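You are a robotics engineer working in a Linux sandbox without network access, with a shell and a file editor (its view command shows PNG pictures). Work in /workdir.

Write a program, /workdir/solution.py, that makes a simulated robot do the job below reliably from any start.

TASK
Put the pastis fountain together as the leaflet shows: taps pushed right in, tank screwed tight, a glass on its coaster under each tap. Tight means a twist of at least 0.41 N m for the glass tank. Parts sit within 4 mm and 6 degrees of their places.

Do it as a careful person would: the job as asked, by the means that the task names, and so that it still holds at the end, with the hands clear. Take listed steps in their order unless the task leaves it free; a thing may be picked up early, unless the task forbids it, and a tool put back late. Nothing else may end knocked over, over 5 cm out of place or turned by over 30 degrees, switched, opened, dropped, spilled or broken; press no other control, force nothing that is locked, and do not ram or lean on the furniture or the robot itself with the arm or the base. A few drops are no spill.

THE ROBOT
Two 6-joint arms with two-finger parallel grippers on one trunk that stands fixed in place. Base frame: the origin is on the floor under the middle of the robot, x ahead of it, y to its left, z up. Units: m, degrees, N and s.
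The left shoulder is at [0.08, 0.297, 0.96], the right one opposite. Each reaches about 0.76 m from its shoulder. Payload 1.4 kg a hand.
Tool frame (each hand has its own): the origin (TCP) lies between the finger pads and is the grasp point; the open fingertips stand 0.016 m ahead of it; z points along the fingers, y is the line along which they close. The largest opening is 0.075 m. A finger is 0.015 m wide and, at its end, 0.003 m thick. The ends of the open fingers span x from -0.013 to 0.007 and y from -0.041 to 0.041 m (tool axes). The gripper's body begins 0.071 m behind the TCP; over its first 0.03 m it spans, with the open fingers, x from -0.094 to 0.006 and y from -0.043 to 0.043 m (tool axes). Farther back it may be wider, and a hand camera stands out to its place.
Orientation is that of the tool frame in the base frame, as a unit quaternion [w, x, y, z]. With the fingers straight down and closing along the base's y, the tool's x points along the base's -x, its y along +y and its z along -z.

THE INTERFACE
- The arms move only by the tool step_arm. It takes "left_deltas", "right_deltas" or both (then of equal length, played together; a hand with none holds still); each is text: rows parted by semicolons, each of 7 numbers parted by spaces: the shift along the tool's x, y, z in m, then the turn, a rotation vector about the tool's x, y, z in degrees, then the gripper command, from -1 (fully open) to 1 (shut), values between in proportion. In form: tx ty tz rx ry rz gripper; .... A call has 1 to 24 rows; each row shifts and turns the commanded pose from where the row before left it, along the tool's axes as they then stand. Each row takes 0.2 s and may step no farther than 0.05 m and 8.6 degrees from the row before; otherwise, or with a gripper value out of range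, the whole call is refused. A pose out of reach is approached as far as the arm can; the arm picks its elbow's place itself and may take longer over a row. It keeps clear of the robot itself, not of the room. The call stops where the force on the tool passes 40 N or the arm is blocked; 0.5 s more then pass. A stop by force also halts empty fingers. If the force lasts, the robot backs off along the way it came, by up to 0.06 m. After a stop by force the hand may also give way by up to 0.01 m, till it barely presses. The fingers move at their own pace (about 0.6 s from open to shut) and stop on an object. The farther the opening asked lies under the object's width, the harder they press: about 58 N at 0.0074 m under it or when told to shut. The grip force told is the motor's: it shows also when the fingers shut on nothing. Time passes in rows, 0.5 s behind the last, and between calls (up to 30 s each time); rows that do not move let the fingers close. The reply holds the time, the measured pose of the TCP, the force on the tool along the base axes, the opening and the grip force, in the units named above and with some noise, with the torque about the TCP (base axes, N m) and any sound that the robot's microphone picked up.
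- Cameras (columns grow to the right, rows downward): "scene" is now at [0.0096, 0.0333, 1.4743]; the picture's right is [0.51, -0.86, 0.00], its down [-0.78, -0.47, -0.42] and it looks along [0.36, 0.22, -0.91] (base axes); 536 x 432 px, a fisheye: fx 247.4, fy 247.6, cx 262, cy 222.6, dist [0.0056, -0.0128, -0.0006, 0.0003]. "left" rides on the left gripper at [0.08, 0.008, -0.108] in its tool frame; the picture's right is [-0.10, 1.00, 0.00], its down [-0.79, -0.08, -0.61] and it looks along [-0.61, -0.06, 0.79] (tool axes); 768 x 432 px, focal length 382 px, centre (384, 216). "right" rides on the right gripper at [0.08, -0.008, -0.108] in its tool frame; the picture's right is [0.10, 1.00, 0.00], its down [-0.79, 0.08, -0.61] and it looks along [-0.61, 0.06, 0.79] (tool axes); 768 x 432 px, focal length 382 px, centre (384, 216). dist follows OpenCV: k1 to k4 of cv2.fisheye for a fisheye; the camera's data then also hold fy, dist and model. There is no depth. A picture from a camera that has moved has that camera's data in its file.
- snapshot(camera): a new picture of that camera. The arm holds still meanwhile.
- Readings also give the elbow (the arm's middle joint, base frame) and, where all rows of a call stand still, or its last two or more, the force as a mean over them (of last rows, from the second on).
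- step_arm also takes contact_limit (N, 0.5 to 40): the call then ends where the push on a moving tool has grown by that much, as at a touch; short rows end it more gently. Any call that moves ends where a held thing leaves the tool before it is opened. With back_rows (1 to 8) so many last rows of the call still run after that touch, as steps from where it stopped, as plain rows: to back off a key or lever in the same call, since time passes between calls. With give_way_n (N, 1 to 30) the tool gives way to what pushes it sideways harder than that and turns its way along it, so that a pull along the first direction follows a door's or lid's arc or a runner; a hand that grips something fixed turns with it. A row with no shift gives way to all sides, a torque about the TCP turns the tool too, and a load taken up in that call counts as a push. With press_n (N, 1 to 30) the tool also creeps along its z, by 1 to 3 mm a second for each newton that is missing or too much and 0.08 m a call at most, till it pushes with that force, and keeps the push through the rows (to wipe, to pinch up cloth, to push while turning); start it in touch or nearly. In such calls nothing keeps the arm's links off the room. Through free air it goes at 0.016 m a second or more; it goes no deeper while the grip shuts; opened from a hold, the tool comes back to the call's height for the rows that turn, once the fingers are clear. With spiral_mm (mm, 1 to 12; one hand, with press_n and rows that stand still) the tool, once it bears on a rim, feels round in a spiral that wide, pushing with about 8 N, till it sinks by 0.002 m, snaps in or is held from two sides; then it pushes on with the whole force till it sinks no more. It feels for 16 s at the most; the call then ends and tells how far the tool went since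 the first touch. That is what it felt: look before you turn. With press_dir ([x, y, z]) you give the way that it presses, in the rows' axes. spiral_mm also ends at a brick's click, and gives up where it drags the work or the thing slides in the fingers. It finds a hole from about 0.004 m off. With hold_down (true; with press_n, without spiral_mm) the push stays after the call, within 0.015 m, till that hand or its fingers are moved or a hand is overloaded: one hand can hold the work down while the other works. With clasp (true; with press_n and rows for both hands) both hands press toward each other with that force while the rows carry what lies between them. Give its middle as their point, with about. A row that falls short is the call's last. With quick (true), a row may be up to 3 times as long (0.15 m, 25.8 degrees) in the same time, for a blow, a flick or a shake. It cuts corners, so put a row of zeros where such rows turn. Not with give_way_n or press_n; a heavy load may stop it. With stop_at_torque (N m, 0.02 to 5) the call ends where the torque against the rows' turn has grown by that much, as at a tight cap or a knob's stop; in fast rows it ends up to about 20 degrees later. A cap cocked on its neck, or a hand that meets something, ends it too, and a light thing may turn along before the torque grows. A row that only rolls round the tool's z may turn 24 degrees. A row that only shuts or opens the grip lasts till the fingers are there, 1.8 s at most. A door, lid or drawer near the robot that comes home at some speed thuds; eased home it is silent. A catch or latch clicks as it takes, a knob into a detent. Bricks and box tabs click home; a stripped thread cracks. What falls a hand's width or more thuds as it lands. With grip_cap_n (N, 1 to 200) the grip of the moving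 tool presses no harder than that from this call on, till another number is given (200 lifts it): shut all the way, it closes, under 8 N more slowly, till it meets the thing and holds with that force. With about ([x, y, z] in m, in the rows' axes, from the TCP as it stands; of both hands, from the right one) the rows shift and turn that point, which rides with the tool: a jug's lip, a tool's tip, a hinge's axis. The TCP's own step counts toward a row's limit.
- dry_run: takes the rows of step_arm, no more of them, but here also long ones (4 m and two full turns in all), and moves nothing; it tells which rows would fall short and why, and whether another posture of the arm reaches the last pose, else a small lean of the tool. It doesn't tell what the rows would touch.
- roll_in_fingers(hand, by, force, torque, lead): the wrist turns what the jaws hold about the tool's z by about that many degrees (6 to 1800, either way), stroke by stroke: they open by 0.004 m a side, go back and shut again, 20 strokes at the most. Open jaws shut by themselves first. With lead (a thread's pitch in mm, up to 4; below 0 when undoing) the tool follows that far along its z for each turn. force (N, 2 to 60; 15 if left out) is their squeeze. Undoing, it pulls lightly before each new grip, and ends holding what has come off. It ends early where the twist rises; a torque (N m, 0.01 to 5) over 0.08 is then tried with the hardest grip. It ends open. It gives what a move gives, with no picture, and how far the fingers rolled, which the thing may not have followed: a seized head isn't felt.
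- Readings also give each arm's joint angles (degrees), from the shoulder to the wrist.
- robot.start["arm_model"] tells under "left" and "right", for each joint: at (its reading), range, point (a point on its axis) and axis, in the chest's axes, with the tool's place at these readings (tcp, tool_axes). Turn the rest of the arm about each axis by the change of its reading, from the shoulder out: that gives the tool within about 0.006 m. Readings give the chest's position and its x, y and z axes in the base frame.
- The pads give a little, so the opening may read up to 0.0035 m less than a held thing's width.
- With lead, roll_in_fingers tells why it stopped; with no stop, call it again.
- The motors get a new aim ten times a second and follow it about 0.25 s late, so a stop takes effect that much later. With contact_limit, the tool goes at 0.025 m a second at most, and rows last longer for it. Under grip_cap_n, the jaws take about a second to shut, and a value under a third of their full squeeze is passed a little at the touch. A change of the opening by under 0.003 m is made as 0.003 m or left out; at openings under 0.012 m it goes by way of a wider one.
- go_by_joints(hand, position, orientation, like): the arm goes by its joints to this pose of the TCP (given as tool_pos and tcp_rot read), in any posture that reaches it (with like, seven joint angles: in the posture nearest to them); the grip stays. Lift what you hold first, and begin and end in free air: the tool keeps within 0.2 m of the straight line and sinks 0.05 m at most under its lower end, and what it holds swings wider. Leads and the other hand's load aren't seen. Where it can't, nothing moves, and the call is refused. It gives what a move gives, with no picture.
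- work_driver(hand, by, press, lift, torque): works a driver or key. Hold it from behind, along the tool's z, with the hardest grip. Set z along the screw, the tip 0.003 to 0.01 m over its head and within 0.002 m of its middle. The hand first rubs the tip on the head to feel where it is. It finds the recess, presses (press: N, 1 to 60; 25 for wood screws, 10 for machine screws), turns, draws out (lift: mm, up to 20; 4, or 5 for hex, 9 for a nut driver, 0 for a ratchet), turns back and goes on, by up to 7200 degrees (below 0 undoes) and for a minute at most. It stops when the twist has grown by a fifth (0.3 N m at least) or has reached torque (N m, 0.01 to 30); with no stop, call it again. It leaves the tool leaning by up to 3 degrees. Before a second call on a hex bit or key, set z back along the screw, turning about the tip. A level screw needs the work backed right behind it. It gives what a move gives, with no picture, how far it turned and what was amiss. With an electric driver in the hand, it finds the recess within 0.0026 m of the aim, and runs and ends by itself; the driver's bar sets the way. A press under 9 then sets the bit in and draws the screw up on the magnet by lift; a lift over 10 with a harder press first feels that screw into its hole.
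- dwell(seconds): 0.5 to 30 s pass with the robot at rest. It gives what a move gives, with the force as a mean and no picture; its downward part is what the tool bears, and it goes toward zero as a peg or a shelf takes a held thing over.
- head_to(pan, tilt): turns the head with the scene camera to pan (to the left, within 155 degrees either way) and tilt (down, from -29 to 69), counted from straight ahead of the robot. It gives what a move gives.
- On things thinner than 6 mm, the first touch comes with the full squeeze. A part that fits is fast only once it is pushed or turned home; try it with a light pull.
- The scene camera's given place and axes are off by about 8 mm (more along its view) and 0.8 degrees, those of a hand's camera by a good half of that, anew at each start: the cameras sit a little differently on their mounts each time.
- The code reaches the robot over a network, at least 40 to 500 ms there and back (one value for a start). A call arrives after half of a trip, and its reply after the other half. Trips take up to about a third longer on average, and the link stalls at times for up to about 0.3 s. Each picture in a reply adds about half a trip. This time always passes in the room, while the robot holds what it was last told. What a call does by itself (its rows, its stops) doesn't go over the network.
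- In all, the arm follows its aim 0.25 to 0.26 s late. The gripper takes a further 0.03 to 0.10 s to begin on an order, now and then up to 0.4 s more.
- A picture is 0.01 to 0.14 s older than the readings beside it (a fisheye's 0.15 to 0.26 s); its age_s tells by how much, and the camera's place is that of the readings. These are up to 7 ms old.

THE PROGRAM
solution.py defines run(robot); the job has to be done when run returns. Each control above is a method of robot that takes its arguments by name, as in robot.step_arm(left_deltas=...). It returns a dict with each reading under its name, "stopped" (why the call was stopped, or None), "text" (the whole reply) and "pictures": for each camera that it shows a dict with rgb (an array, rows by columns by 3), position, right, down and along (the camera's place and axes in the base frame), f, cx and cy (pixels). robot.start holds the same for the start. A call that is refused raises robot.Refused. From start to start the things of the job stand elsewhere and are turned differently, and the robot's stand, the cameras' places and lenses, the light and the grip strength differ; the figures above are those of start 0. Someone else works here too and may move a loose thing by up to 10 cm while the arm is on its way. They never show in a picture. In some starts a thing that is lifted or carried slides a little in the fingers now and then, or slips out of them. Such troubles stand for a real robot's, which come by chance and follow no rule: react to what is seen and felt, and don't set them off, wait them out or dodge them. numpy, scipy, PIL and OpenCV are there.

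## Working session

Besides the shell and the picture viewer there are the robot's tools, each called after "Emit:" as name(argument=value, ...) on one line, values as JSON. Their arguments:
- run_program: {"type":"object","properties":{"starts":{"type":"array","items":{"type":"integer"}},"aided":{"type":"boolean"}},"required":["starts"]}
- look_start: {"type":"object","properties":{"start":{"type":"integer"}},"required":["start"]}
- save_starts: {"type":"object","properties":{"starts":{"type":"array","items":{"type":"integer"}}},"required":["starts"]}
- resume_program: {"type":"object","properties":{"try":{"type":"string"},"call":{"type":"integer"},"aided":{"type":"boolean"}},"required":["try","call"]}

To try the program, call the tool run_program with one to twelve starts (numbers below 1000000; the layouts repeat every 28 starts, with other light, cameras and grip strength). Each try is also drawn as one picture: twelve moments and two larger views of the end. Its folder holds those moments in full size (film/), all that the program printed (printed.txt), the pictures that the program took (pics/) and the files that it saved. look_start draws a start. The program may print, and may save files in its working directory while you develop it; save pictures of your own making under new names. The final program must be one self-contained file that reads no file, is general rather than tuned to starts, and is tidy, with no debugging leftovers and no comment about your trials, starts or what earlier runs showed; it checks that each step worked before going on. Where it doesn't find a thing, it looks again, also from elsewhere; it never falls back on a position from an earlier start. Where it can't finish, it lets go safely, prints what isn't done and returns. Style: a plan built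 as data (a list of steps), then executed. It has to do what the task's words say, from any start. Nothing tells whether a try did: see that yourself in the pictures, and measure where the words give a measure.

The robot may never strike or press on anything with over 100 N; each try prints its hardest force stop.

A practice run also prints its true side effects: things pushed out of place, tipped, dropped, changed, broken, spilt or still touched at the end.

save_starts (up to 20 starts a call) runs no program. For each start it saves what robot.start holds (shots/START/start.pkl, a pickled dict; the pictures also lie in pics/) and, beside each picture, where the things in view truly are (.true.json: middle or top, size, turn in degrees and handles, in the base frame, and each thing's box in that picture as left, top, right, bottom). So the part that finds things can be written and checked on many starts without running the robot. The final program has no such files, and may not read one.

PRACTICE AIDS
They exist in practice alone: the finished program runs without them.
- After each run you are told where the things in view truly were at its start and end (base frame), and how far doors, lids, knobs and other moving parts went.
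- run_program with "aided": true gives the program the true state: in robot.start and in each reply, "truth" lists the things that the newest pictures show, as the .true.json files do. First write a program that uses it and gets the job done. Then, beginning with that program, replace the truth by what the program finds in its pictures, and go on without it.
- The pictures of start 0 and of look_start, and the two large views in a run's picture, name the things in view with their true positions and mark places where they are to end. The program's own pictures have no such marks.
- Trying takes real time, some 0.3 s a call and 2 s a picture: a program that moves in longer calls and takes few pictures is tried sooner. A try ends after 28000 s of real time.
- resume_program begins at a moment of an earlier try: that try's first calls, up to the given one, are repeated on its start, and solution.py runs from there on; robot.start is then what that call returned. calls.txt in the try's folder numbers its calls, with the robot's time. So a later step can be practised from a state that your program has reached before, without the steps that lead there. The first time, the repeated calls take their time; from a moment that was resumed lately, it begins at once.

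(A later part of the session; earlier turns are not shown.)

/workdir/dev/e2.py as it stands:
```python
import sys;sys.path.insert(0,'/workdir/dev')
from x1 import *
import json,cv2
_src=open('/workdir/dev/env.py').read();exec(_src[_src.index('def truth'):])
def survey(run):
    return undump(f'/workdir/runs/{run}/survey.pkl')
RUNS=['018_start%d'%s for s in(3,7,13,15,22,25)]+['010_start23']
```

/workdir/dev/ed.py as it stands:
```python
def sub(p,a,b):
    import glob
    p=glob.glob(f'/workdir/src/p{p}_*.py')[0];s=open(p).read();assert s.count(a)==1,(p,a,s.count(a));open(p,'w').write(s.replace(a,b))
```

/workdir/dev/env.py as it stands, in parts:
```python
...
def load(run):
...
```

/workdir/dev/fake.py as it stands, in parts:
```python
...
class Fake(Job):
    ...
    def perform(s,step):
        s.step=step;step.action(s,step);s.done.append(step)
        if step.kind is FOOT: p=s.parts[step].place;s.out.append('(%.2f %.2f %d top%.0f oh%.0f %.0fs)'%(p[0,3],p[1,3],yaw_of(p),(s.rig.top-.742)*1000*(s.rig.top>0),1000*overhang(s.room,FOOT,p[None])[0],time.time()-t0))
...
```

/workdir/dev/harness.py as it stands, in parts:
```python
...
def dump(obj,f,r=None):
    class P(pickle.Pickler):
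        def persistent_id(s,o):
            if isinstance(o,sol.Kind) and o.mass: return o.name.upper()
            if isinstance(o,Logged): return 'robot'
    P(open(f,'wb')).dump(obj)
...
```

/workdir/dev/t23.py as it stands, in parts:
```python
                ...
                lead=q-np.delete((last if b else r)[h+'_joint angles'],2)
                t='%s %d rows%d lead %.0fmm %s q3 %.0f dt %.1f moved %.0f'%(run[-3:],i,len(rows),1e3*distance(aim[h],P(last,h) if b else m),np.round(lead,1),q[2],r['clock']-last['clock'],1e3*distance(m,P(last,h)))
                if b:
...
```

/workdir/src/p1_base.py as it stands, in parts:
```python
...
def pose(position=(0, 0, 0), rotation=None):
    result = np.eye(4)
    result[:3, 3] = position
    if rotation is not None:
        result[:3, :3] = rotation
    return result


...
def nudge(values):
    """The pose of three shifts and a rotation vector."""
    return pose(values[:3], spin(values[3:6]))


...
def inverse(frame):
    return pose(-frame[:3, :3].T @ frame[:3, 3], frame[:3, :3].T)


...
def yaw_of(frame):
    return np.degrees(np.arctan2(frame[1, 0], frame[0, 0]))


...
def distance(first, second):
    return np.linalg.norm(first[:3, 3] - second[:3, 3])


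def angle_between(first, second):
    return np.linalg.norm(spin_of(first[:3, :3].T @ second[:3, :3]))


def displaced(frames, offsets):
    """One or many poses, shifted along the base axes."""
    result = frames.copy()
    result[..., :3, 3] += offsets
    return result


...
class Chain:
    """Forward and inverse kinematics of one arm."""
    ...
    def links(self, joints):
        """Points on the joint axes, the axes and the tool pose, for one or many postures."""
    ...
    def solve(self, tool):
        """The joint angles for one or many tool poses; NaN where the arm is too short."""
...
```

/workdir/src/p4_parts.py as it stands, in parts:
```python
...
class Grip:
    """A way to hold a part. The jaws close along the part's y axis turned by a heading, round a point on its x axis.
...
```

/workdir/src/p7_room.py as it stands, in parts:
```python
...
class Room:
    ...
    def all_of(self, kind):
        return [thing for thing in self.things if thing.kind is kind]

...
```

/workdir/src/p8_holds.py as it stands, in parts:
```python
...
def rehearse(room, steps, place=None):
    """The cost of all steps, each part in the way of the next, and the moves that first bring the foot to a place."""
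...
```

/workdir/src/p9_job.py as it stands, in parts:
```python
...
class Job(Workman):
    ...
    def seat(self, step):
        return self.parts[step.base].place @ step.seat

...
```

```bash
cd /workdir/dev && cat > t27.py <<'EOF'
from x1 import *
for run in sorted(glob.glob('/workdir/runs/0[12]*')):
    if not os.path.exists(run+'/log.pkl'): continue
    try: L=pickle.load(open(run+'/log.pkl','rb'))
    except Exception: continue
    r=L[0][2]
    if 'chest position' not in r: continue
    C={h:Chain(h,r['chest position']) for h in HANDS}
    def P(r,h): w,x,y,z=r[h+'_tcp_rot'];return pose(r[h+'_tool_pos'],Rotation.from_quat([x,y,z,w]).as_matrix())
    aim={h:P(r,h) for h in HANDS};last=r;out=[]
    for i,(n,k,r) in enumerate(L):
        if n!='step_arm': continue
        for h in HANDS:
            if h+'_deltas' in k:
                rows=k[h+'_deltas'].split(';')
                for row in rows: aim[h]=aim[h]@nudge(np.array(row.split(),float))
                m=P(r,h);q=C[h].solve(aim[h]);b=r['stopped'] and 'blocked' in r['stopped']
                j=np.delete((last if b else r)[h+'_joint angles'],2)
                lead=q-j
                if .008<r[h+'_gripper_width']<.0135 and r[h+'_finger_force']>30 and distance(aim[h],m)>.05 and not r['stopped']:
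                    out.append((np.nan_to_num(abs(lead[3])),'%s %d %s lead %.0fmm %.1fdeg %s q %s F %s T %s'%(run[-12:],i,h,1e3*distance(aim[h],m),angle_between(aim[h],m),np.round(lead,1),np.round(j),r[h+'_force'],r[h+'_wrist_torque'])))
        if r['stopped']: aim={h:P(r,h) for h in HANDS}
        last=r
    if out: print(max(out)[1])
EOF
python3 t27.py; cat ../runs/030_start208/printed.txt ../runs/031_start208/printed.txt | cut -c1-170
```

```text
s/019_start1 74 left lead 61mm 11.9deg [-0.  -4.  -2.1 -5.6 -3.3  0.5] q [ 16.  29.  90.  46.  64. -47.] F [0.4, -0.5, -13.2] T [0.07, 0.19, -0.04]
s/024_start0 75 left lead 67mm 13.4deg [-0.4 -2.7 -2.5 -8.1  1.9  0. ] q [ 29.  40.  73.  47. 109.  38.] F [-7.2, 3.3, -8.6] T [0.0, -0.16, 0.07]
/024_start13 77 left lead 55mm 10.9deg [-0.4 -2.8 -1.6 -6.2  2.4  0.2] q [  6.  38.  76.  46. 107.  42.] F [1.8, -1.5, -4.9] T [-0.25, 0.02, -0.07]
027_start115 77 left lead 50mm 9.3deg [-0.1 -4.1 -2.  -3.2 -0.4 -0. ] q [ 36.  36.  77.  56.  76. -50.] F [1.6, 0.0, -9.2] T [-0.24, -0.03, -0.08]
027_start120 118 left lead 58mm 12.5deg [ 0.  -2.2 -1.4 -8.4  3.   0.3] q [ 44.  42.  68.  49. 110.  46.] F [2.3, -3.7, -1.4] T [-0.35, 0.32, -0.03]
028_start115 69 left lead 67mm 10.3deg [-0.  -4.8 -3.9 -1.7  0.9 -0.2] q [ 37.  43.  60.  60. 103.  36.] F [-1.9, 2.1, -16.7] T [-0.04, -0.07, 0.03]
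028_start120 93 left lead 62mm 12.2deg [-0.1 -3.5 -1.3 -7.2  2.1 -0. ] q [ 41.  38.  75.  45. 108.  43.] F [1.1, -1.6, -7.4] T [-0.4, 0.04, -0.09]
028_start134 69 left lead 95mm 15.5deg [-0.1 -5.7 -4.6 -5.   1.2 -0.2] q [ 19.  41.  68.  48. 101.  19.] F [-3.0, 0.8, -16.8] T [0.04, -0.01, 0.02]
028_start141 75 left lead 51mm 10.7deg [ 0.2 -3.  -1.5 -5.7 -3.1 -0. ] q [ 16.  46.  62.  64.  62. -58.] F [-2.1, 1.2, -5.2] T [0.13, -0.54, 0.1]
028_start146 76 left lead 61mm 11.0deg [-0.1 -5.3 -1.4 -4.3  0.9 -0.1] q [28. 37. 75. 52. 99. 39.] F [4.3, -3.1, -8.3] T [-0.14, -0.26, 0.0]
028_start151 69 left lead 95mm 15.8deg [ 0.2 -6.3 -4.4 -5.2 -0.2  0. ] q [21. 28. 91. 36. 88. -4.] F [-1.0, 0.3, -18.4] T [0.05, -0.06, 0.02]
028_start166 75 left lead 59mm 12.2deg [ 0.2 -2.3 -1.7 -8.2 -0.9  0.1] q [ 18.  23. 100.  32.  78. -22.] F [-1.8, 1.4, -4.5] T [0.13, 0.08, -0.09]
029_start198 69 left lead 73mm 11.6deg [-0.1 -5.4 -4.3 -1.9  0.2 -0. ] q [18. 34. 77. 51. 98. 15.] F [-4.0, 1.3, -18.0] T [0.03, -0.06, 0.01]
029_start201 71 left lead 73mm 11.3deg [ 0.  -4.5 -4.1 -2.6 -0.   0.1] q [33. 42. 61. 53. 94. 15.] F [3.7, -2.0, -14.4] T [-0.06, -0.06, 0.01]
029_start203 76 left lead 64mm 10.8deg [ 0.4 -6.  -2.3 -2.3 -0.7 -0.4] q [ 26.  29.  85.  50.  78. -40.] F [7.4, -3.0, -14.8] T [0.04, -0.08, -0.02]
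029_start205 74 left lead 77mm 14.1deg [ 0.1 -2.5 -3.7 -7.7 -2.7 -0.1] q [ 20.  34.  84.  32.  69. -35.] F [-6.2, 1.1, -9.6] T [0.21, -0.23, 0.14]
029_start206 71 left lead 74mm 12.0deg [ 0.2 -6.5 -2.5 -2.9 -0.9 -0.7] q [ 26.  33.  80.  47.  82. -24.] F [6.4, -3.2, -15.2] T [0.06, -0.08, 0.02]
029_start211 94 left lead 79mm 15.6deg [ 0.1 -1.6 -3.4 -9.9  2.8  0.9] q [ 36.  26.  97.  26. 103.  23.] F [-7.6, 7.5, -7.7] T [-0.36, 0.33, -0.26]
029_start212 78 left lead 61mm 12.6deg [-0.  -2.5 -1.8 -8.2  1.7  0.1] q [ 28.  18. 108.  29.  98.  19.] F [0.2, 0.1, -5.4] T [-0.09, 0.28, -0.09]
all
[ 0.1 -3.5 -2.4 -5.7  2.4 -0.1] 73mm 11.8 [-1.1, 0.6, -9.5] 
[-0.1 -4.2 -2.8 -7.   2.9 -0.1] 88mm 14.3 [-5.8, -3.2, -11.6] 
[-0.1 -4.9 -3.3 -8.2  3.4 -0.1] 104mm 16.7 [-3.3, -2.8, -0.2] stopped in row 1 (right hand): the arm w
[ 0.   0.1 -0.3 -0.1  0.3 -0.3] 1mm 0.4 [-5.8, -3.0, 0.2] 
wrist down
[ 0.3  0.   0.1  6.1  0.5 -0.6] 26mm 6.6 [-3.1, -5.9, -3.6] 
[ 0.4  0.   0.4  6.9  0.5 -1. ] 30mm 7.8 [0.5, -3.7, -4.1] 
[ 0.4 -0.1  0.7  7.5  0.5 -1.1] 34mm 8.8 [-2.0, -5.6, -4.0] 
[ 0.5 -0.   0.7  8.8  0.6 -1.2] 40mm 10.1 [3.0, -1.0, -4.1] 
[ 0.5  0.1  0.6 10.2  0.5 -1.2] 45mm 11.5 [8.7, 4.3, -2.2] 
[ 0.5 -0.   1.  10.4  0.5 -1.9] 48mm 12.4 [1.2, -1.8, -3.1] 
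[ 0.6 -0.1  1.4 10.8  0.6 -2.4] 52mm 13.5 [3.9, 0.0, -3.4] 
[ 0.6 -0.1  1.5 11.8  0.5 -2.6] 56mm 14.7 [3.3, -0.7, -1.9] 
[ 0.3 -0.   1.1 -3.4  0.2 -2.3] 7mm 2.5 [1.1, -0.2, 1.2] 
arm down
[ 0.   4.   2.8 -0.1 -0.3 -0.4] 58mm 6.9 [-8.0, -7.1, 8.7] 
[-0.   4.8  3.1  0.1 -0.6 -0.3] 69mm 8.1 [-5.0, -3.5, 12.0] 
[-0.2  5.5  3.5  0.3 -1.3 -0.5] 80mm 9.7 [-9.9, -6.3, 14.0] 
[-0.1  6.4  3.7  0.7 -1.8 -0.4] 92mm 11.2 [-7.2, -4.6, 16.1] 
[-0.2  7.2  4.   1.1 -2.2 -0.3] 103mm 12.6 [-11.0, -5.2, 18.2] 
[-0.4  8.1  4.3  1.3 -2.7 -0.3] 114mm 14.1 [-11.9, -7.2, 20.4] 
[-0.6  8.9  4.5  1.8 -3.4  0. ] 126mm 15.6 [-9.4, -3.5, 22.8] 
[-0.7  9.7  4.8  2.2 -3.9  0.1] 137mm 17.0 [-9.5, -4.1, 25.9] 
[-0.2  0.  -0.6  1.1 -1.5 -0.5] 2mm 1.6 [-3.8, -4.1, -2.7] 
shoulder down
[-0.   3.4  2.1 -1.7 -0.4 -0. ] 45mm 3.8 [-14.0, -9.3, 7.0] 
[-0.1  4.1  2.4 -2.  -0.5 -0. ] 54mm 4.6 [-6.1, -2.7, 12.2] 
[-0.2  4.6  3.2 -2.5 -0.8  0. ] 62mm 5.3 [-7.6, -4.5, 12.3] 
[-0.3  5.4  3.1 -2.4 -1.2  0.1] 71mm 6.2 [-10.7, -7.0, 14.3] 
[-0.4  6.2  3.2 -2.4 -1.5  0.1] 80mm 7.1 [-7.8, -5.0, 16.1] 
[-0.5  6.9  3.4 -2.6 -1.7  0.1] 88mm 7.9 [-14.6, -8.6, 16.8] 
[-0.8  7.4  4.  -2.7 -2.5  0.2] 97mm 8.9 [-12.9, -7.4, 18.6] 
[-1.1  8.   4.4 -2.6 -3.2  0.4] 107mm 10.0 [-17.3, -8.9, 21.7] 
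[-0.3 -0.7  1.  -0.1 -1.3  0.4] 2mm 1.3 [-5.2, -5.0, 2.2] 
wrist up
[ 0.1  1.6  1.2 -7.5  0.  -0. ] 21mm 4.6 [-15.6, -10.4, 3.6] 
[-0.1  2.   1.6 -9.2 -0.4  0.2] 26mm 5.8 [-14.5, -8.1, 6.4] 
[ -0.3   2.4   1.5 -10.6  -0.9   0.3] 30mm 6.8 [-16.7, -10.0, 7.8] 
[-0.3  2.3  1.2 -8.1 -1.3  1.2] 25mm 5.5 [-6.5, -3.8, 5.0] 
[-0.4  3.   0.8 -9.1 -1.8  1.3] 30mm 6.4 [-12.2, -5.4, 10.5] 
[-0.2 -0.6 -0.9  4.5 -1.1  0.3] 11mm 3.1 [2.6, 1.4, -3.4] 
shoulder up
[ 0.2 -3.6 -1.2  1.1  0.4 -0. ] 43mm 3.7 [0.3, 0.4, -6.0] 
[ 0.2 -4.4 -1.3  1.   0.7 -0.2] 53mm 4.7 [6.6, 4.0, -8.9] 
[ 0.3 -5.  -1.8  0.8  0.9 -0.4] 64mm 5.9 [11.0, 6.9, -10.9] 
[ 0.3 -5.8 -2.1  0.1  1.1 -0.9] 75mm 7.5 [3.1, 0.6, -13.1] 
[ 0.3 -6.2 -2.8 -0.5  1.4 -1.1] 86mm 9.1 [5.4, 2.5, -13.8] 
[-0.   1.  -0.8 -2.1  0.7 -0.9] 8mm 1.8 [-7.4, -4.9, 0.4] 
elbow up
[-0.  -0.8 -2.3 -1.6  0.1 -0.2] 30mm 4.6 [-11.7, -10.2, -5.6] 
[ 0.1 -0.8 -3.2 -1.8  0.1 -0.2] 37mm 5.7 [-3.3, -1.8, -4.2] 
[ 0.  -1.4 -2.8 -2.9  0.2 -0.2] 45mm 7.0 [-7.4, -6.7, -7.8] 
[-0.  -2.  -2.3 -4.2  0.3 -0.2] 51mm 8.4 [4.0, 3.8, -4.5] 
[-0.  -2.4 -2.7 -4.6  0.3 -0.4] 59mm 9.5 [-11.1, -10.0, -10.6] 
[ 0.1  0.1  0.1 -0.5  0.1 -0.2] 2mm 0.3 [5.0, 4.9, 1.8] 
arm up
[ 0.1 -4.3 -2.7 -0.2  0.1 -0.1] 64mm 7.2 [-3.2, -5.3, -9.4] 
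[ 0.1 -5.4 -3.2 -0.7  0.2 -0.3] 80mm 9.2 [-2.9, -3.9, -12.6] 
[ 0.  -6.3 -3.8 -1.6  0.7 -0.6] 96mm 11.4 [-1.4, -2.5, -14.3] 
[ 0.  -6.6 -4.7 -3.3  1.5 -0.6] 112mm 14.4 [4.9, 4.2, -14.2] 
[-0.  -7.3 -5.  -5.   1.9 -0.5] 126mm 17.2 [11.7, 9.4, -15.6] 
[-0.   1.3 -0.2 -4.7  1.7 -0.2] 16mm 3.9 [-6.4, -4.0, 1.2] 
long lift
16 stopped in row 16 (right hand): the arm was blocked; the commanded pose is now the measured one [0.4875, 0.0175, 0.8888] [0.56 0.02 0.88] [-2.1, -0.4, -3.9]
```

```bash
cd /workdir/dev && python3 t27.py > /tmp/t27.txt; cat > t28.py <<'EOF'
from x1 import *
import re
C=Chain('left',[0,0,.96])
for l in open('/tmp/t27.txt'):
    q=np.array(re.search(r'q \[(.*?)\]',l).group(1).split(),float)
    P,A,T=C.links(q);tq=9.81*1.15*np.cross(A,T[:3,3]-P)[:,2];lead=tq/STIFFNESS
    print(l[:38],np.round(lead,1),'%.1f'%np.linalg.norm(lead@A))
EOF
python3 t28.py; sed -i 's/lead %.0fmm %s q3/lead %.0fmm %.1fdeg %s q3/; s/1e3\*distance(aim\[h\],P(last,h) if b else m),/1e3*distance(aim[h],P(last,h) if b else m),angle_between(aim[h],P(last,h) if b else m),/' t23.py; python3 t23.py | cut -c1-140
```

```text
s/019_start1 74 left lead 61mm 11.9deg [-0.  -3.3 -2.2 -2.1 -2.7  0.3] 7.9
s/024_start0 75 left lead 67mm 13.4deg [-0.  -3.8 -2.4 -3.2  1.7 -0.1] 9.5
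/024_start13 77 left lead 55mm 10.9deg [-0.  -3.7 -2.4 -3.3  1.2  0.1] 9.6
027_start115 77 left lead 50mm 9.3deg  [-0.  -3.4 -2.2 -1.2 -0.5  0. ] 6.8
027_start120 118 left lead 58mm 12.5de [-0.  -3.9 -2.5 -3.7  1.6  0.1] 10.3
028_start115 69 left lead 67mm 10.3deg [-0.  -3.8 -2.3 -2.4  0.8 -0. ] 8.5
028_start120 93 left lead 62mm 12.2deg [-0.  -3.8 -2.5 -3.9  1.4  0.1] 10.3
028_start134 69 left lead 95mm 15.5deg [-0.  -3.9 -2.5 -3.6  1.  -0.1] 9.9
028_start141 75 left lead 51mm 10.7deg [-0.  -3.6 -2.1 -0.6 -2.9  0.4] 6.9
028_start146 76 left lead 61mm 11.0deg [-0.  -3.6 -2.3 -2.2 -0.1  0.2] 8.1
028_start151 69 left lead 95mm 15.8deg [-0.  -3.5 -2.5 -4.  -0.2  0. ] 9.9
028_start166 75 left lead 59mm 12.2deg [-0.  -3.3 -2.4 -4.2 -1.1  0. ] 9.9
029_start198 69 left lead 73mm 11.6deg [-0.  -3.5 -2.3 -2.2  0.7 -0.1] 8.0
029_start201 71 left lead 73mm 11.3deg [-0.  -3.9 -2.5 -3.8  0.   0.1] 10.3
029_start203 76 left lead 64mm 10.8deg [-0.  -3.3 -2.3 -2.2 -0.4 -0.1] 7.8
029_start205 74 left lead 77mm 14.1deg [-0.  -3.9 -2.7 -5.7 -2.  -0.1] 12.4
029_start206 71 left lead 74mm 12.0deg [-0.  -3.5 -2.4 -2.9 -0.3 -0.1] 8.8
029_start211 94 left lead 79mm 15.6deg [-0.  -3.6 -2.6 -5.7  1.1  0.1] 12.0
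029_start212 78 left lead 61mm 12.6deg [-0.  -3.1 -2.4 -4.1  0.5  0.1] 9.6
BLOCK 166 285 rows3 lead 64mm 14.1deg [  0.   -0.7  -1.5 -12.   -0.1   0.1] q3 42 dt 1.8 moved 6
BLOCK 166 302 rows3 lead 62mm 13.6deg [  0.1  -0.6  -1.5 -11.5   0.1  -0. ] q3 56 dt 1.8 moved 2
BLOCK 166 322 rows3 lead 56mm 11.6deg [-0.  -1.  -1.6 -9.2  0.2  0.1] q3 60 dt 1.9 moved 3
BLOCK 208 72 rows6 lead 150mm 18.5deg [ 0.  -6.9 -9.2 -2.2  3.1  0. ] q3 46 dt 2.2 moved 17
BLOCK 208 73 rows5 lead 153mm 25.1deg [  1.8  -7.   -5.2 -12.1   5.4   0.9] q3 46 dt 2.9 moved 17
BLOCK 208 74 rows5 lead 154mm 23.5deg [  0.   -7.3  -5.3 -11.5   5.   -2.1] q3 47 dt 2.8 moved 3
BLOCK 210 69 rows6 lead 148mm 17.7deg [ 0.1 -6.8 -9.1 -1.7  1.3  0. ] q3 51 dt 2.5 moved 16
BLOCK 210 70 rows6 lead 156mm 23.9deg [  3.8  -6.9  -5.8 -10.4   5.5   2.7] q3 52 dt 3.3 moved 33
BLOCK 210 71 rows5 lead 152mm 23.2deg [ -0.6  -6.8  -6.1 -10.1   2.4  -0.2] q3 52 dt 3.2 moved 4
joint 1
   166 375 rows8 lead 116mm 16.7deg [ -2.7   8.5   2.2 -10.5  14.8  -5.5] q3 62 dt 2.8 moved 73
   205 71 rows14 lead 100mm 16.6deg [-0.2 -6.9 -2.7 -6.3 -4.3 -0.1] q3 81 dt 5.0 moved 61
joint 2
   141 543 rows4 lead 11mm 0.8deg [ 0.6  3.5 -5.9  3.1  0.4  0.2] q3 39 dt 2.0 moved 37
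   166 70 rows5 lead 93mm 15.8deg [ 0.2 -5.9 -4.7 -5.3  1.  -0.2] q3 89 dt 1.7 moved 17
joint 3
   134 319 rows3 lead 56mm 13.0deg [  0.3  -2.    1.9 -12.7  -0.5  -0.2] q3 35 dt 1.3 moved 4
   206 318 rows3 lead 64mm 14.5deg [ -0.2  -1.   -0.9 -12.5   0.6  -0.2] q3 57 dt 1.3 moved 0
   134 320 rows3 lead 59mm 13.3deg [  0.3  -1.3   0.3 -12.2  -0.9  -0.1] q3 32 dt 1.3 moved 1
   206 317 rows3 lead 61mm 13.8deg [  0.   -1.1  -0.7 -12.2   1.   -0.2] q3 58 dt 1.6 moved 3
   212 316 rows3 lead 69mm 15.7deg [ -0.7  -0.4  -2.1 -12.2   2.3  -2.3] q3 96 dt 1.3 moved 0
joint 4
   166 375 rows8 lead 116mm 16.7deg [ -2.7   8.5   2.2 -10.5  14.8  -5.5] q3 62 dt 2.8 moved 73
   166 377 rows18 lead 84mm 15.3deg [-3.   4.1  0.4 -6.1 13.5 -4.2] q3 45 dt 4.8 moved 20
```

```bash
cd /workdir && grep -l "left the tool" runs/*/log.txt | while read f; do echo == $f; grep -B4 -A6 "!! .*left the tool" $f | grep -v "stray\|settle\|shut w" | cut -c1-190; done | head -120
```

```text
== runs/027_start120/log.txt
87    refit foot 0.70 n483 [0.8 -0.5 1.8] [0.1 0.0 -0.0] sd [0.3 0.1 0.3 0.1 0.1 0.1]
92    held foot 0.72 n589 [0.5 0.3 -0.2] [-0.1 -0.5 -0.4] sd [0.2 0.1 0.2 0.1 0.1 0.1]
93   !! stopped in row 8 (left hand): the held thing left the tool; the commanded pose is now the measured one None
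93 TROUBLE Missing('the foot is not where it was') ['perform', 'stand', 'transfer', 'set_down', 'move', 'follow', 'send']
97   find foot [0.494 -0.024 0.888]
99   ?? truth fountain foot [0.474, 0.062, 0.811] -85.0 0
104    find foot 0.04 n1970 [1.4 -1.5 2.4] [-2.7 -0.0 -1.4] sd [0.6 0.6 0.6 0.2 0.2 0.3]
104    find foot 0.62 n1385 [-0.9 0.8 1.4] [0.0 0.1 -1.0] sd [0.4 0.3 0.4 0.1 0.1 0.1]
104    find foot 0.61 n1389 [-0.7 -14.1 1.5] [0.0 0.1 -1.0] sd [0.4 0.3 0.4 0.1 0.1 0.1]
== runs/027_start131/log.txt
66    refit coaster 0.80 n323 [0.1 -2.2 0.2] [-0.0 -0.2 0.0] sd [0.2 0.2 0.3 0.3 0.3 2.0]
71    held coaster 0.72 n296 [0.5 -0.1 0.2] [-0.4 -0.7 0.3] sd [0.2 0.2 0.3 0.6 0.2 1.7]
72   !! stopped in row 7 (left hand): the held thing left the tool; the commanded pose is now the measured one None
72 TROUBLE Missing('the coaster is not where it was') ['perform', 'fit', 'insert', 'move', 'follow', 'send']
75   find coaster [0.552 0.031 0.843]
77   ?? truth blue coaster [0.519, 0.011, 0.749] -58.0 0
82    find coaster 0.05 n439 [2.7 1.3 1.7] [0.2 -1.1 0.2] sd [1.4 1.2 0.8 1.6 1.2 2.0]
82    find coaster 0.68 n463 [-2.1 0.1 2.8] [0.1 0.1 -0.0] sd [0.4 0.4 0.5 0.4 0.4 8.0]
82    find coaster 0.68 n463 [8.0 -9.6 2.7] [0.1 0.2 -0.1] sd [0.4 0.4 0.5 0.4 0.4 7.9]
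== runs/028_start131/log.txt
517    refit lid 0.64 n233 [-0.7 -1.3 3.6] [-0.7 -0.2 0.1] sd [0.2 0.4 0.2 0.3 0.3 2.0]
522    held lid 0.55 n217 [0.7 -0.6 1.2] [-0.0 -0.7 -0.1] sd [0.1 0.1 0.3 1.3 0.3 1.0]
523   !! stopped in row 7 (left hand): the held thing left the tool; the commanded pose is now the measured one None
523 TROUBLE Missing('the lid is not where it was') fit>run>move>follow>send
523 STEP lid clock 902 real 2031
525   find lid [0.496 -0.192 0.900]
528   ?? truth fountain lid [0.484, -0.219, 0.763] 159.0 0
533    find lid 0.06 n362 [-0.2 0.7 -3.2] [-1.5 -1.9 -0.1] sd [1.0 1.2 0.8 1.1 1.0 2.0]
533    find lid 0.62 n336 [-1.6 0.1 2.2] [0.3 -0.1 -0.2] sd [0.5 0.5 0.5 0.5 0.5 8.0]
== runs/028_start151/log.txt
613   take lid right grip 0 lean 52 [0.464 -0.323 0.762] tilt 0
617    refit lid 0.48 n225 [2.0 1.7 -0.6] [0.0 -0.2 0.0] sd [0.6 0.1 0.2 0.3 0.3 2.0]
620   !! stopped in row 4 (right hand): the held thing left the tool; the commanded pose is now the measured one None
620 TROUBLE Missing('the lid is not where it was') fit>fetch>take>line>follow>send
620 STEP lid clock 937 real 2269
622   find lid [0.469 -0.322 0.794]
625   ?? truth fountain lid [0.464, -0.34, 0.759] -100.0 25
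629    find lid 0.06 n350 [1.3 4.0 -0.8] [-0.5 -0.5 0.0] sd [1.1 0.8 1.1 1.5 1.7 2.0]
629    find lid 0.50 n342 [-0.4 0.0 -0.7] [2.7 -0.3 -0.4] sd [0.5 0.4 0.6 0.6 3.0 6.5]
== runs/029_start198/log.txt
145    refit glass 0.42 n596 [1.3 1.4 -0.0] [0.3 -0.0 -0.0] sd [0.2 0.1 0.2 0.1 0.1 2.0]
151    held glass 0.45 n566 [1.0 -0.3 0.9] [-1.1 -0.0 0.3] sd [0.1 0.1 0.2 0.9 0.1 1.6]
152   !! stopped in row 9 (left hand): the held thing left the tool; the commanded pose is now the measured one None
152 TROUBLE Missing('the glass is not where it was') fit>run>move>follow>send
152 STEP first glass clock 257 real 937
154   find glass [0.546 0.183 0.829]
157   ?? truth pastis glass [0.556, 0.24, 0.779] -111.0 0
162    find glass 0.07 n920 [1.3 -1.5 5.8] [3.2 -5.8 0.1] sd [0.9 0.8 0.8 0.7 0.4 2.0]
162    find glass 0.35 n881 [-1.8 1.0 2.5] [0.2 0.3 -0.2] sd [0.5 0.4 0.5 0.3 0.2 7.9]
== runs/029_start205/log.txt
563    refit lid 0.72 n226 [1.1 -4.7 0.6] [-0.7 -0.5 0.1] sd [0.3 0.3 0.3 0.3 0.3 2.0]
568    held lid 0.63 n222 [0.2 0.1 0.8] [-0.3 -0.0 0.1] sd [0.1 0.1 0.3 1.1 0.3 1.4]
569   !! stopped in row 5 (left hand): the held thing left the tool; the commanded pose is now the measured one None
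569 TROUBLE Missing('the lid is not where it was') fit>run>move>follow>send
569 STEP lid clock 825 real 2318
571   find lid [0.444 -0.093 0.897]
574   ?? truth fountain lid [0.423, -0.102, 0.763] 97.0 0
579    find lid 0.06 n356 [5.9 -2.5 3.8] [0.6 -0.7 0.0] sd [1.0 1.2 0.8 1.5 1.0 2.0]
579    find lid 0.76 n334 [0.7 -3.2 0.6] [-0.3 -0.0 0.2] sd [0.5 0.5 0.5 0.5 0.5 8.0]
== runs/029_start211/log.txt
348    refit tank 0.51 n522 [1.1 1.5 1.0] [-0.4 -0.2 0.0] sd [0.2 0.1 0.2 0.1 0.1 2.0]
350    refit tank 0.54 n486 [-1.4 -0.3 -0.1] [-0.3 0.0 0.0] sd [0.3 0.1 0.2 0.1 0.1 2.0]
354   !! stopped in row 4 (left hand): the held thing left the tool; the commanded pose is now the measured one None
354 TROUBLE Missing('the tank is not where it was') screw>fetch>take>line>follow>send
354 STEP tank clock 619 real 1749
356   find tank [0.583 0.480 0.845]
363    find tank 0.10 n944 [0.1 2.5 6.2] [-0.8 -3.1 -0.1] sd [0.9 0.6 0.6 0.4 0.3 2.0]
363    find tank 0.55 n955 [-1.3 -0.6 0.9] [0.1 0.2 -0.0] sd [0.4 0.4 0.4 0.2 0.2 8.0]
363    find tank 0.55 n954 [-16.1 -0.4 1.0] [0.1 0.2 0.2] sd [0.4 0.4 0.4 0.2 0.2 8.0]
```

```bash
cd /workdir/dev && python3 - <<'EOF'
from ed import sub
sub(8,'''def strain(arm, tools, way_out, room=None, opening=FULL_OPENING, skip=None, beside=()):
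    """How awkward it is to stand at tool poses, to back off along the fingers and to leave by a way out.

    Given a room, nearness to the things in it counts as well.
    """''','''def burden(arm, postures, mass):
    """By how many degrees the aim must lead the tool, in many postures, to bear a mass that hangs under it."""
    points, axes, tools = arm.chain.links(postures)
    leads = 9.81 * mass * np.cross(axes, tools[:, None, :3, 3] - points)[..., 2] / STIFFNESS
    return np.linalg.norm((leads[..., None] * axes).sum(1), axis=1)


def strain(arm, tools, way_out, room=None, opening=FULL_OPENING, skip=None, beside=(), mass=0.0):
    """How awkward it is to stand at tool poses, to back off along the fingers and to leave by a way out with a mass.

    Given a room, nearness to the things in it counts as well.
    """''')
sub(8,'''    costs[free < 3] = np.inf
    usable = np.isfinite(costs)
''','''    costs[free < 3] = np.inf
    usable = np.isfinite(costs)
    if mass > HEAVY and usable.any():
        leads = burden(arm, postures[2, usable], mass)
        costs[usable] += np.where(leads < MOST_BURDEN, (np.maximum(leads - MOST_BURDEN + 3.5, 0) / 1.5) ** 2, np.inf)
        usable = np.isfinite(costs)
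''')
sub(8,'''LIFT = 0.03
''','''LIFT = 0.03
HEAVY, MOST_BURDEN = 0.5, 12.5  # kg from which a load's weight counts; degrees of lead beyond which an arm stalls
''')
sub(8,'''        taking = np.minimum(strain(arm, thing.place @ tools, LIFT * UP, room, grip.opening), cap)''',
'''        taking = np.minimum(strain(arm, thing.place @ tools, LIFT * UP, room, grip.opening, mass=mass), cap)''')
sub(8,'''            putting = strain(arm, seats[:, None, None] @ tools[:, usable], ways_out, wary and room, grip.opening, thing)''',
'''            putting = strain(arm, seats[:, None, None] @ tools[:, usable], ways_out, wary and room, grip.opening, thing,
                             mass=mass)''')
sub(8,'''    holds, table = [], []
''','''    holds, table, mass = [], [], thing.kind.mass
''')
sub(8,'''    costs = strain(arm, seat @ kind.turns @ inverse(hold), seat[:3, :3] @ step.out * step.hover, room, opening)''',
'''    way_out = seat[:3, :3] @ step.out * step.hover
    costs = strain(arm, seat @ kind.turns @ inverse(hold), way_out, room, opening, mass=kind.mass)''')
EOF
(OMP_NUM_THREADS=1 python3 fake.py "[12,14,9,15]" > /tmp/f1.txt 2>&1 &
OMP_NUM_THREADS=1 python3 fake.py "[2,17,18,20]" > /tmp/f2.txt 2>&1; wait); cat /tmp/f1.txt /tmp/f2.txt; cat plan28.py | head -40
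```

```text
12 10s 0   FAIL foot: there is no place for the foot where the hands can do every step mem 215
14 52s 975 foL38 (0.51 0.10 40 top31 oh0 20s) coL20 coR38 glL30 glR30 blL20 taL52/2 wl214 taR28/3 wl219 seL20 taL38 wr214/214 wl214 siR52 liR52   mem 323
9 53s 1002 foL30/1 (0.53 0.09 29 top57 oh2 21s) coL20 coR30 glL30 glR30 blL30 taL52/2 wl214 taR36/3 wl219 seL30 taL38 wr213/213 wl214 siR52 liL38   mem 323
15 11s 0   FAIL foot: there is no place for the foot where the hands can do every step mem 323
2 59s 864 foL20/1 (0.48 0.13 0 top30 oh0 37s) coL20 coL30 glL30 glL30 blL20 taL44/2 wr214 taL28 seL20 taL30 wr214/214 wr214 siR52 liL38   mem 392
17 46s 812 (0.49 0.12 -2 top-0 oh6 19s) coL20 coL30 glL30 glL30 blL20 taL28/2 wr213 taL44 seL20 taL30 wr213/213 wr213 siR52 liL52   mem 392
18 65s 951 foL20/1 (0.46 -0.01 -90 top-0 oh0 26s) coR10 coL30 glR30 glL20 blL20 taR28 taR28/2 wr218 seL30 taL38 wr213/213 wr213 siR38 liL38   mem 406
20 78s 1147 foL30 (0.53 0.13 40 top30 oh0 40s) coL20 coR30 glL30 glR30 blL30 taL44/2 wl214 taR36/3 wl220 seL20 taL38 wr213/213 wl214 siR30 siL38 liR30 liL38   mem 406
from e2 import *
def paint(things,board,extra=(),S=430):
    im=np.full((int(.42*S),int(.95*S),3),255,np.uint8);P=lambda p:np.c_[(board[1,3]+.475-p[:,1])*S,(board[0,3]+.19-p[:,0])*S].astype(np.int32)
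    cv2.polylines(im,[cv2.convexHull(P(carry(board,BOARD.corners)))],1,(0,150,200))
    col={FOOT:(90,90,90),COASTER:(200,60,0),GLASS:(200,200,0),BLOCK:(0,0,0),TAP:(0,0,220),SEAL:(0,0,120),TANK:(0,160,0),SIEVE:(160,0,160),LID:(0,120,255)}
    for k,pl in things: cv2.fillConvexPoly(im,cv2.convexHull(P(carry(pl,k.points))),col.get(k,(180,180,180)))
    for k,pl in extra: cv2.polylines(im,[cv2.convexHull(P(carry(pl,k.points)))],1,(0,0,255))
    for y in(.3,0,-.3): cv2.circle(im,tuple(P(np.array([[.4,y]]))[0].tolist()),2,(0,0,0),-1)
    return im
def layout(s):
    T=[t for t in truth(s) if t['name'] in NAMES];L=[(NAMES[t['name']],from_truth(t)) for t in T];B=[p for k,p in L if k is BOARD]
    tp=np.mean([p[:3,3] for k,p in L if k is TAP],0);se=[p[:3,3] for k,p in L if k is SEAL]
    if B and se and '-v' in sys.argv: print(s,np.round(np.array([carry(inverse(B[0]),p[:3,3]) for k,p in L if k in(TAP,SEAL)]).ravel()*1000),len(L))
    return [(k,p) for k,p in L if k is not BOARD],B[0] if B else shift(tp[0]+.075,tp[1]+.27,.742)
if __name__=='__main__':
    I=[]
    for s in range(28):
        L,B=layout(s);im=paint(L,B);cv2.putText(im,'%d x%.2f'%(s,B[0,3]),(2,12),0,.45,(0,0,0));I.append(im)
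    tile(I,1640)
```

```bash
cd /workdir/dev && cat > t29.py <<'EOF'
from fake import *
for n in range(28):
    j=Fake(n);room=j.room;f=room.all_of(FOOT)[0];out=[]
    for arm in room.arms.values():
        for gi,g in enumerate(GRIPS[FOOT]):
            tools=f.place@(FOOT.turns[:,None]@g.tools)
            c=strain(arm,tools,LIFT*UP,room,g.opening)
            for a,b in zip(*np.nonzero(np.isfinite(c))):
                q=arm.chain.solve(displaced(tools[a,b],LIFT*UP));out.append((burden(arm,q[None],1.15)[0],arm.hand[0],gi,g.leans[b],c[a,b],q[2]))
    out.sort()
    print(n,np.round(f.place[:2,3],3),'%.0f'%yaw_of(f.place),'board x %.2f'%room.board[0,3],'stay %.1f'%rehearse(room,j.plan[1:])[0],' | '.join('%.1f %s%d/%d c%.1f q%.0f'%o for o in out[:3]),flush=True)
EOF
OMP_NUM_THREADS=1 python3 t29.py
```

```text
0 [0.5  0.16] -63 board x 0.55 stay inf 5.5 l0/10 c1.5 q56 | 5.5 l1/10 c1.5 q56 | 7.7 l1/20 c1.4 q71
1 [0.53 0.14] -90 board x 0.55 stay inf 6.8 l0/20 c4.0 q35 | 7.8 l0/30 c2.5 q46 | 8.6 l0/38 c2.5 q52
2 [0.5  0.17] -90 board x 0.52 stay inf 5.1 l0/0 c3.4 q49 | 5.5 l1/10 c1.3 q56 | 5.6 l0/10 c2.1 q56
3 [0.46 0.02] -1 board x 0.52 stay 26.9 5.7 l0/10 c3.1 q30 | 7.5 l1/20 c1.7 q52 | 7.8 r1/20 c2.1 q39
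4 [0.5  0.12] -1 board x 0.52 stay 24.2 5.6 l0/10 c1.6 q45 | 5.7 l1/10 c2.7 q44 | 6.8 l1/20 c2.0 q54
5 [0.5  0.04] 155 board x 0.47 stay 32.7 8.9 l0/20 c1.2 q51 | 11.0 r0/45 c2.9 q39 | 11.6 r1/30 c1.4 q49
6 [0.48 0.11] -2 board x 0.52 stay 26.4 5.5 l0/10 c1.3 q56 | 5.6 l1/10 c1.9 q56 | 6.7 l1/20 c1.9 q64
7 [0.5 0.2] 110 board x 0.47 stay inf 4.2 l0/0 c3.6 q48 | 5.4 l1/10 c1.3 q61 | 5.5 l0/10 c1.6 q61
8 [0.54 0.09] -89 board x 0.55 stay inf 8.6 l0/30 c3.0 q33 | 8.7 l1/20 c1.8 q39 | 9.6 l0/38 c2.4 q46
9 [0.57 0.06] -81 board x 0.57 stay inf 11.3 l1/30 c2.8 q31 | 12.2 l0/45 c2.3 q44 | 13.1 l0/52 c2.2 q56
10 [0.53 0.14] 102 board x 0.52 stay inf 7.4 l0/20 c1.9 q47 | 8.4 l1/20 c1.3 q57 | 8.9 l0/30 c1.8 q61
11 [0.49 0.13] -29 board x 0.56 stay inf 5.5 l0/10 c1.3 q55 | 5.6 l1/0 c2.9 q52 | 5.6 l1/10 c2.4 q55
12 [0.59 0.03] 1 board x 0.57 stay inf 13.9 l0/38 c1.6 q45 | 15.5 r0/45 c2.3 q38 | 15.5 l0/45 c1.4 q63
13 [0.57 0.23] 164 board x 0.56 stay inf 8.9 l0/20 c1.2 q48 | 11.9 l0/30 c1.1 q73 | 14.1 l0/38 c1.1 q87
14 [0.58 0.03] 18 board x 0.55 stay inf 12.3 l0/38 c3.8 q28 | 12.4 l1/38 c3.4 q29 | 13.6 l0/45 c1.9 q50
15 [0.6  0.07] 95 board x 0.56 stay inf 13.8 l1/38 c1.4 q50 | 15.4 l1/45 c1.4 q66 | 16.8 l1/52 c1.4 q78
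16 [0.41 0.23] 178 board x 0.47 stay 25.3 1.6 l0/0 c1.4 q81 | 4.0 l1/30 c3.6 q88 | 4.2 l1/20 c2.5 q92
17 [0.49 0.12] -2 board x 0.55 stay 26.6 5.6 l0/10 c1.5 q48 | 5.7 l1/10 c2.4 q47 | 6.7 l1/20 c2.0 q57
18 [0.49 0.03] 103 board x 0.50 stay inf 8.0 l1/20 c1.7 q44 | 8.0 l0/20 c1.7 q44 | 10.2 l1/30 c1.5 q64
19 [0.52 0.13] -172 board x 0.56 stay inf 7.3 l1/20 c2.0 q46 | 8.5 l0/20 c1.3 q58 | 8.7 l1/30 c1.9 q59
20 [0.59 0.12] 151 board x 0.57 stay inf 12.2 l0/30 c1.3 q48 | 14.4 l0/38 c1.1 q69 | 16.2 l0/45 c1.1 q82
21 [0.49 0.01] -91 board x 0.51 stay inf 8.5 l1/20 c1.7 q41 | 9.3 l0/30 c1.9 q48 | 9.7 r0/30 c2.1 q41
22 [0.55 0.15] -175 board x 0.60 stay inf 8.2 l1/30 c2.6 q41 | 8.7 l0/20 c1.3 q49 | 9.1 l1/38 c2.4 q50
23 [0.5  0.03] -90 board x 0.52 stay inf 8.5 l1/20 c1.7 q40 | 9.2 l0/30 c2.0 q46 | 10.4 l0/38 c1.9 q58
24 [0.51 0.19] 7 board x 0.51 stay 22.9 5.5 l0/10 c1.3 q55 | 5.6 l1/10 c2.0 q55 | 6.6 l1/20 c1.9 q63
25 [0.5  0.05] -151 board x 0.47 stay inf 7.4 l0/20 c2.1 q42 | 8.4 l1/20 c1.3 q53 | 9.1 l0/30 c1.8 q57
26 [0.49 0.18] -90 board x 0.51 stay inf 5.1 l0/0 c2.5 q54 | 5.4 l1/10 c1.2 q61 | 5.5 l0/10 c2.0 q60
27 [0.54 0.23] -115 board x 0.50 stay 23.4 5.6 l1/10 c1.8 q41 | 5.8 l0/10 c4.0 q41 | 6.6 l0/20 c2.3 q50
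```

```bash
cd /workdir/dev && cat > t30.py <<'EOF'
from x1 import *
out=[]
for run in sorted(glob.glob('/workdir/runs/02[4-9]*')):
    try: L=pickle.load(open(run+'/log.pkl','rb'))
    except Exception: continue
    r=L[0][2]
    if 'chest position' not in r or 'left_joint angles' not in r or r['clock']>1: continue
    C={h:Chain(h,r['chest position']) for h in HANDS}
    def P(r,h): w,x,y,z=r[h+'_tcp_rot'];return pose(r[h+'_tool_pos'],Rotation.from_quat([x,y,z,w]).as_matrix())
    aim={h:P(r,h) for h in HANDS};last=r
    for i,(n,k,r) in enumerate(L):
        if n!='step_arm': continue
        for h in HANDS:
            if h+'_deltas' in k:
                rows=k[h+'_deltas'].split(';');a0=aim[h]
                for row in rows: aim[h]=aim[h]@nudge(np.array(row.split(),float))
                m=P(r,h)
                if not r['stopped'] and distance(aim[h],m)>.05:
                    out.append((1e3*distance(aim[h],m),np.linalg.norm(r[h+'_force']),angle_between(aim[h],m),1e3*distance(m,P(last,h)),1e3*distance(a0,aim[h]),r['clock']-last['clock'],len(rows),run[-7:],i,h[0]))
                elif r['stopped'] and 'blocked' in r['stopped']: print('B',run[-7:],i,h,len(rows),r['stopped'][:18],'%.0f'%(1e3*distance(aim[h],P(last,h))),'aim moved %.0f'%(1e3*distance(a0,aim[h])),'F before',last[h+'_force'],'dt %.1f'%(r['clock']-last['clock']))
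        if r['stopped']: aim={h:P(r,h) for h in HANDS}
        last=r
out.sort(key=lambda o:-(o[0]-4*o[1]))
for o in out[:22]: print('err %.0f F %.1f ang %.1f moved %.0f aim moved %.0f dt %.1f rows %d %s %d %s'%o)
print()
out.sort(key=lambda o:-o[0])
for o in out[:14]: print('err %.0f F %.1f ang %.1f moved %.0f aim moved %.0f dt %.1f rows %d %s %d %s'%o)
EOF
python3 t30.py | awk '!/^B/ || n++<14'
```

```text
B tart166 285 right 3 stopped in row 3 ( 64 aim moved 3 F before [-8.4, -10.9, -1.6] dt 1.8
B tart166 302 right 3 stopped in row 3 ( 62 aim moved 53 F before [-8.4, -9.3, -1.5] dt 1.8
B tart166 322 right 3 stopped in row 3 ( 56 aim moved 61 F before [-2.1, -1.9, 0.6] dt 1.9
B tart166 339 right 3 stopped in row 3 ( 64 aim moved 3 F before [-8.6, -9.8, -0.6] dt 1.8
B tart166 356 right 3 stopped in row 3 ( 58 aim moved 64 F before [-3.9, -5.5, -1.7] dt 2.0
B tart166 373 right 3 stopped in row 3 ( 58 aim moved 61 F before [-1.1, -0.8, -0.3] dt 1.8
B tart208 72 right 6 stopped in row 6 ( 150 aim moved 146 F before [-1.5, -0.7, 0.0] dt 2.2
B tart208 73 right 5 stopped in row 5 ( 153 aim moved 153 F before [-7.2, -7.0, -3.9] dt 2.9
B tart208 74 right 5 stopped in row 5 ( 154 aim moved 154 F before [-5.8, -8.0, -4.4] dt 2.8
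B tart208 75 right 5 stopped in row 5 ( 155 aim moved 155 F before [-4.3, -6.6, -4.1] dt 2.7
B tart208 76 right 5 stopped in row 5 ( 144 aim moved 144 F before [-5.6, -7.1, -4.6] dt 2.7
B tart208 77 right 5 stopped in row 5 ( 156 aim moved 156 F before [-4.9, -6.6, -4.4] dt 2.6
B tart208 78 right 5 stopped in row 5 ( 157 aim moved 157 F before [-3.7, -5.9, -4.7] dt 2.7
B tart208 79 right 5 stopped in row 5 ( 158 aim moved 158 F before [-4.7, -5.5, -3.4] dt 2.5
err 61 F 2.0 ang 13.8 moved 3 aim moved 55 dt 1.6 rows 3 tart206 317 r
err 63 F 3.8 ang 14.9 moved 4 aim moved 63 dt 1.5 rows 3 tart200 281 l
err 62 F 4.9 ang 12.6 moved 4 aim moved 24 dt 1.4 rows 4 _start0 74 l
err 57 F 3.7 ang 12.5 moved 4 aim moved 63 dt 1.4 rows 3 tart212 280 l
err 62 F 5.3 ang 13.4 moved 1 aim moved 2 dt 1.2 rows 3 tart151 302 r
err 106 F 16.2 ang 18.4 moved 144 aim moved 145 dt 4.2 rows 10 tart211 92 l
err 63 F 5.6 ang 13.0 moved 2 aim moved 7 dt 1.6 rows 4 tart120 119 l
err 58 F 4.6 ang 12.5 moved 4 aim moved 10 dt 1.5 rows 4 tart120 118 l
err 60 F 5.2 ang 12.6 moved 3 aim moved 9 dt 1.3 rows 3 tart212 77 l
err 59 F 5.0 ang 12.2 moved 1 aim moved 7 dt 1.4 rows 3 tart166 75 l
err 61 F 5.4 ang 12.6 moved 1 aim moved 0 dt 1.3 rows 3 tart212 78 l
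err 62 F 6.0 ang 12.8 moved 15 aim moved 41 dt 2.0 rows 4 tart120 117 l
err 58 F 5.3 ang 13.1 moved 4 aim moved 58 dt 1.6 rows 3 tart211 308 r
err 58 F 5.4 ang 12.7 moved 2 aim moved 41 dt 1.6 rows 3 tart115 306 r
err 79 F 10.8 ang 15.4 moved 2 aim moved 4 dt 1.7 rows 4 tart211 95 l
err 55 F 5.0 ang 12.0 moved 1 aim moved 3 dt 1.2 rows 3 tart200 248 l
err 107 F 17.9 ang 17.1 moved 26 aim moved 130 dt 2.1 rows 6 tart211 90 l
err 100 F 16.5 ang 16.6 moved 61 aim moved 59 dt 5.0 rows 14 tart205 71 l
err 54 F 5.2 ang 12.3 moved 0 aim moved 4 dt 1.5 rows 3 tart141 287 l
err 55 F 5.4 ang 10.9 moved 1 aim moved 6 dt 1.3 rows 3 start13 77 l
err 66 F 8.2 ang 15.0 moved 3 aim moved 65 dt 1.3 rows 3 tart212 315 l
err 53 F 5.1 ang 11.6 moved 3 aim moved 49 dt 1.3 rows 3 _start0 366 r

err 116 F 30.0 ang 16.7 moved 73 aim moved 185 dt 2.8 rows 8 tart166 375 r
err 107 F 17.9 ang 17.1 moved 26 aim moved 130 dt 2.1 rows 6 tart211 90 l
err 106 F 16.2 ang 18.4 moved 144 aim moved 145 dt 4.2 rows 10 tart211 92 l
err 104 F 18.0 ang 16.6 moved 22 aim moved 123 dt 1.8 rows 6 tart205 69 l
err 103 F 17.9 ang 16.5 moved 17 aim moved 107 dt 1.7 rows 5 start13 72 l
err 100 F 16.5 ang 16.6 moved 61 aim moved 59 dt 5.0 rows 14 tart205 71 l
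err 95 F 17.1 ang 15.5 moved 19 aim moved 109 dt 1.8 rows 5 tart134 69 l
err 95 F 18.4 ang 15.8 moved 15 aim moved 102 dt 1.6 rows 5 tart151 69 l
err 95 F 18.7 ang 15.4 moved 20 aim moved 117 dt 1.7 rows 5 tart120 91 l
err 95 F 17.4 ang 15.7 moved 19 aim moved 102 dt 1.8 rows 5 tart141 70 l
err 93 F 17.0 ang 15.8 moved 17 aim moved 98 dt 1.7 rows 5 tart166 70 l
err 93 F 17.4 ang 14.9 moved 22 aim moved 116 dt 1.6 rows 5 tart120 89 l
err 86 F 14.3 ang 13.4 moved 129 aim moved 134 dt 2.9 rows 6 tart120 91 l
err 85 F 18.2 ang 14.0 moved 17 aim moved 95 dt 1.6 rows 5 tart120 113 l
```

```bash
cd /workdir/dev && python3 - <<'EOF'
from ed import sub
sub(8,'HEAVY, MOST_BURDEN = 0.5, 12.5  # kg from which a load\'s weight counts; degrees of lead beyond which an arm stalls',
'HEAVY = 0.5  # kg from which the weight of a load counts\nEASY_BURDEN, MOST_BURDEN = 9, 15  # degrees of lead that an arm bears with ease, and at all')
sub(8,'(np.maximum(leads - MOST_BURDEN + 3.5, 0) / 1.5) ** 2','(np.maximum(leads - EASY_BURDEN, 0) / 1.5) ** 2')
sub(4,'FOOT: [Grip(12, 124.5, 9, 200, heading) for heading in (0, 90)],','FOOT: [Grip(12, 124.5, 9, 200, heading, leans=(0, 10, 18, 25, 30, 34, 38, 43)) for heading in (0, 90)],')
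EOF
cat > t31.py <<'EOF'
from fake import *
import fake
for n in eval(sys.argv[1]):
    j=Fake(n);fake.t0=t0=time.time();b=[]
    _f=j.rig.follow
    def f(arm,P,push=None):
        _f(arm,P,push)
        if arm.load and arm.load.kind is FOOT: b.append(burden(arm,np.array(P),1.15).max())
    j.rig.follow=f
    try:
        for st in j.plan: 
            j.perform(st)
            if st.kind is FOOT: del j.rig.follow;dump((j.room,j.rig.arms),'/workdir/dev/ck/room%d.pkl'%n)
        r=''
    except Trouble as e: r='FAIL %s: %s'%(j.step.name,e)
    print(n,'%.0fs'%(time.time()-t0),np.round(b[:2],1),' '.join(j.out),set(j.rig.notes) or '',r,flush=True)
EOF
grep -n "def dump" -A12 x1.py; grep -n "def load" -A10 x1.py
(OMP_NUM_THREADS=1 python3 t31.py "[12,15]+list(range(0,12))" > /tmp/f1.txt 2>&1 &
OMP_NUM_THREADS=1 python3 t31.py "[14,13]+list(range(16,28))" > /tmp/f2.txt 2>&1 &) ; sleep 200; cat /tmp/f1.txt /tmp/f2.txt
```

```text
12 49s [12.9 12.5] foL34 (0.51 0.09 50 top30 oh5 19s) coL20 coR30 glL20 glR30 blL20 taL52/2 wl214 taR28/3 wl219 seL30 taL38 wr213/213 wl214 siR52 liR52  
15 64s [12.8 12.7] blR30 foL34/1 (0.52 0.10 40 top32 oh0 29s) coL20 coL30 glL30 glR30 blL38 taL52/2 wl214 taR36/3 wl219 seL30 taL38 wr213/213 wl214 siR52 liR52  
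0 62s [ 8.7 10.1] foL25 (0.52 0.08 11 top47 oh0 27s) coL20 coL30 glL30 glR30 blL30 taL36/2 wl219 taR36/3 wl219 seL30 taL38 wr213/213 wr213 siR52 liR52  
14 46s [12.4 12.1] foL38 (0.51 0.10 40 top31 oh0 18s) coL20 coR38 glL30 glR30 blL20 taL52/2 wl214 taR28/3 wl219 seL20 taL38 wr214/214 wl214 siR52 liR52  
13 67s [8.3 8.2] foL18 (0.55 0.28 40 top30 oh0 41s) coL20 coL30 glL30 glL30 blL30 taL36/2 wl220 taL44 seL20 taL38 wr313/273 wl215 siR30 siL38 liL45  
```

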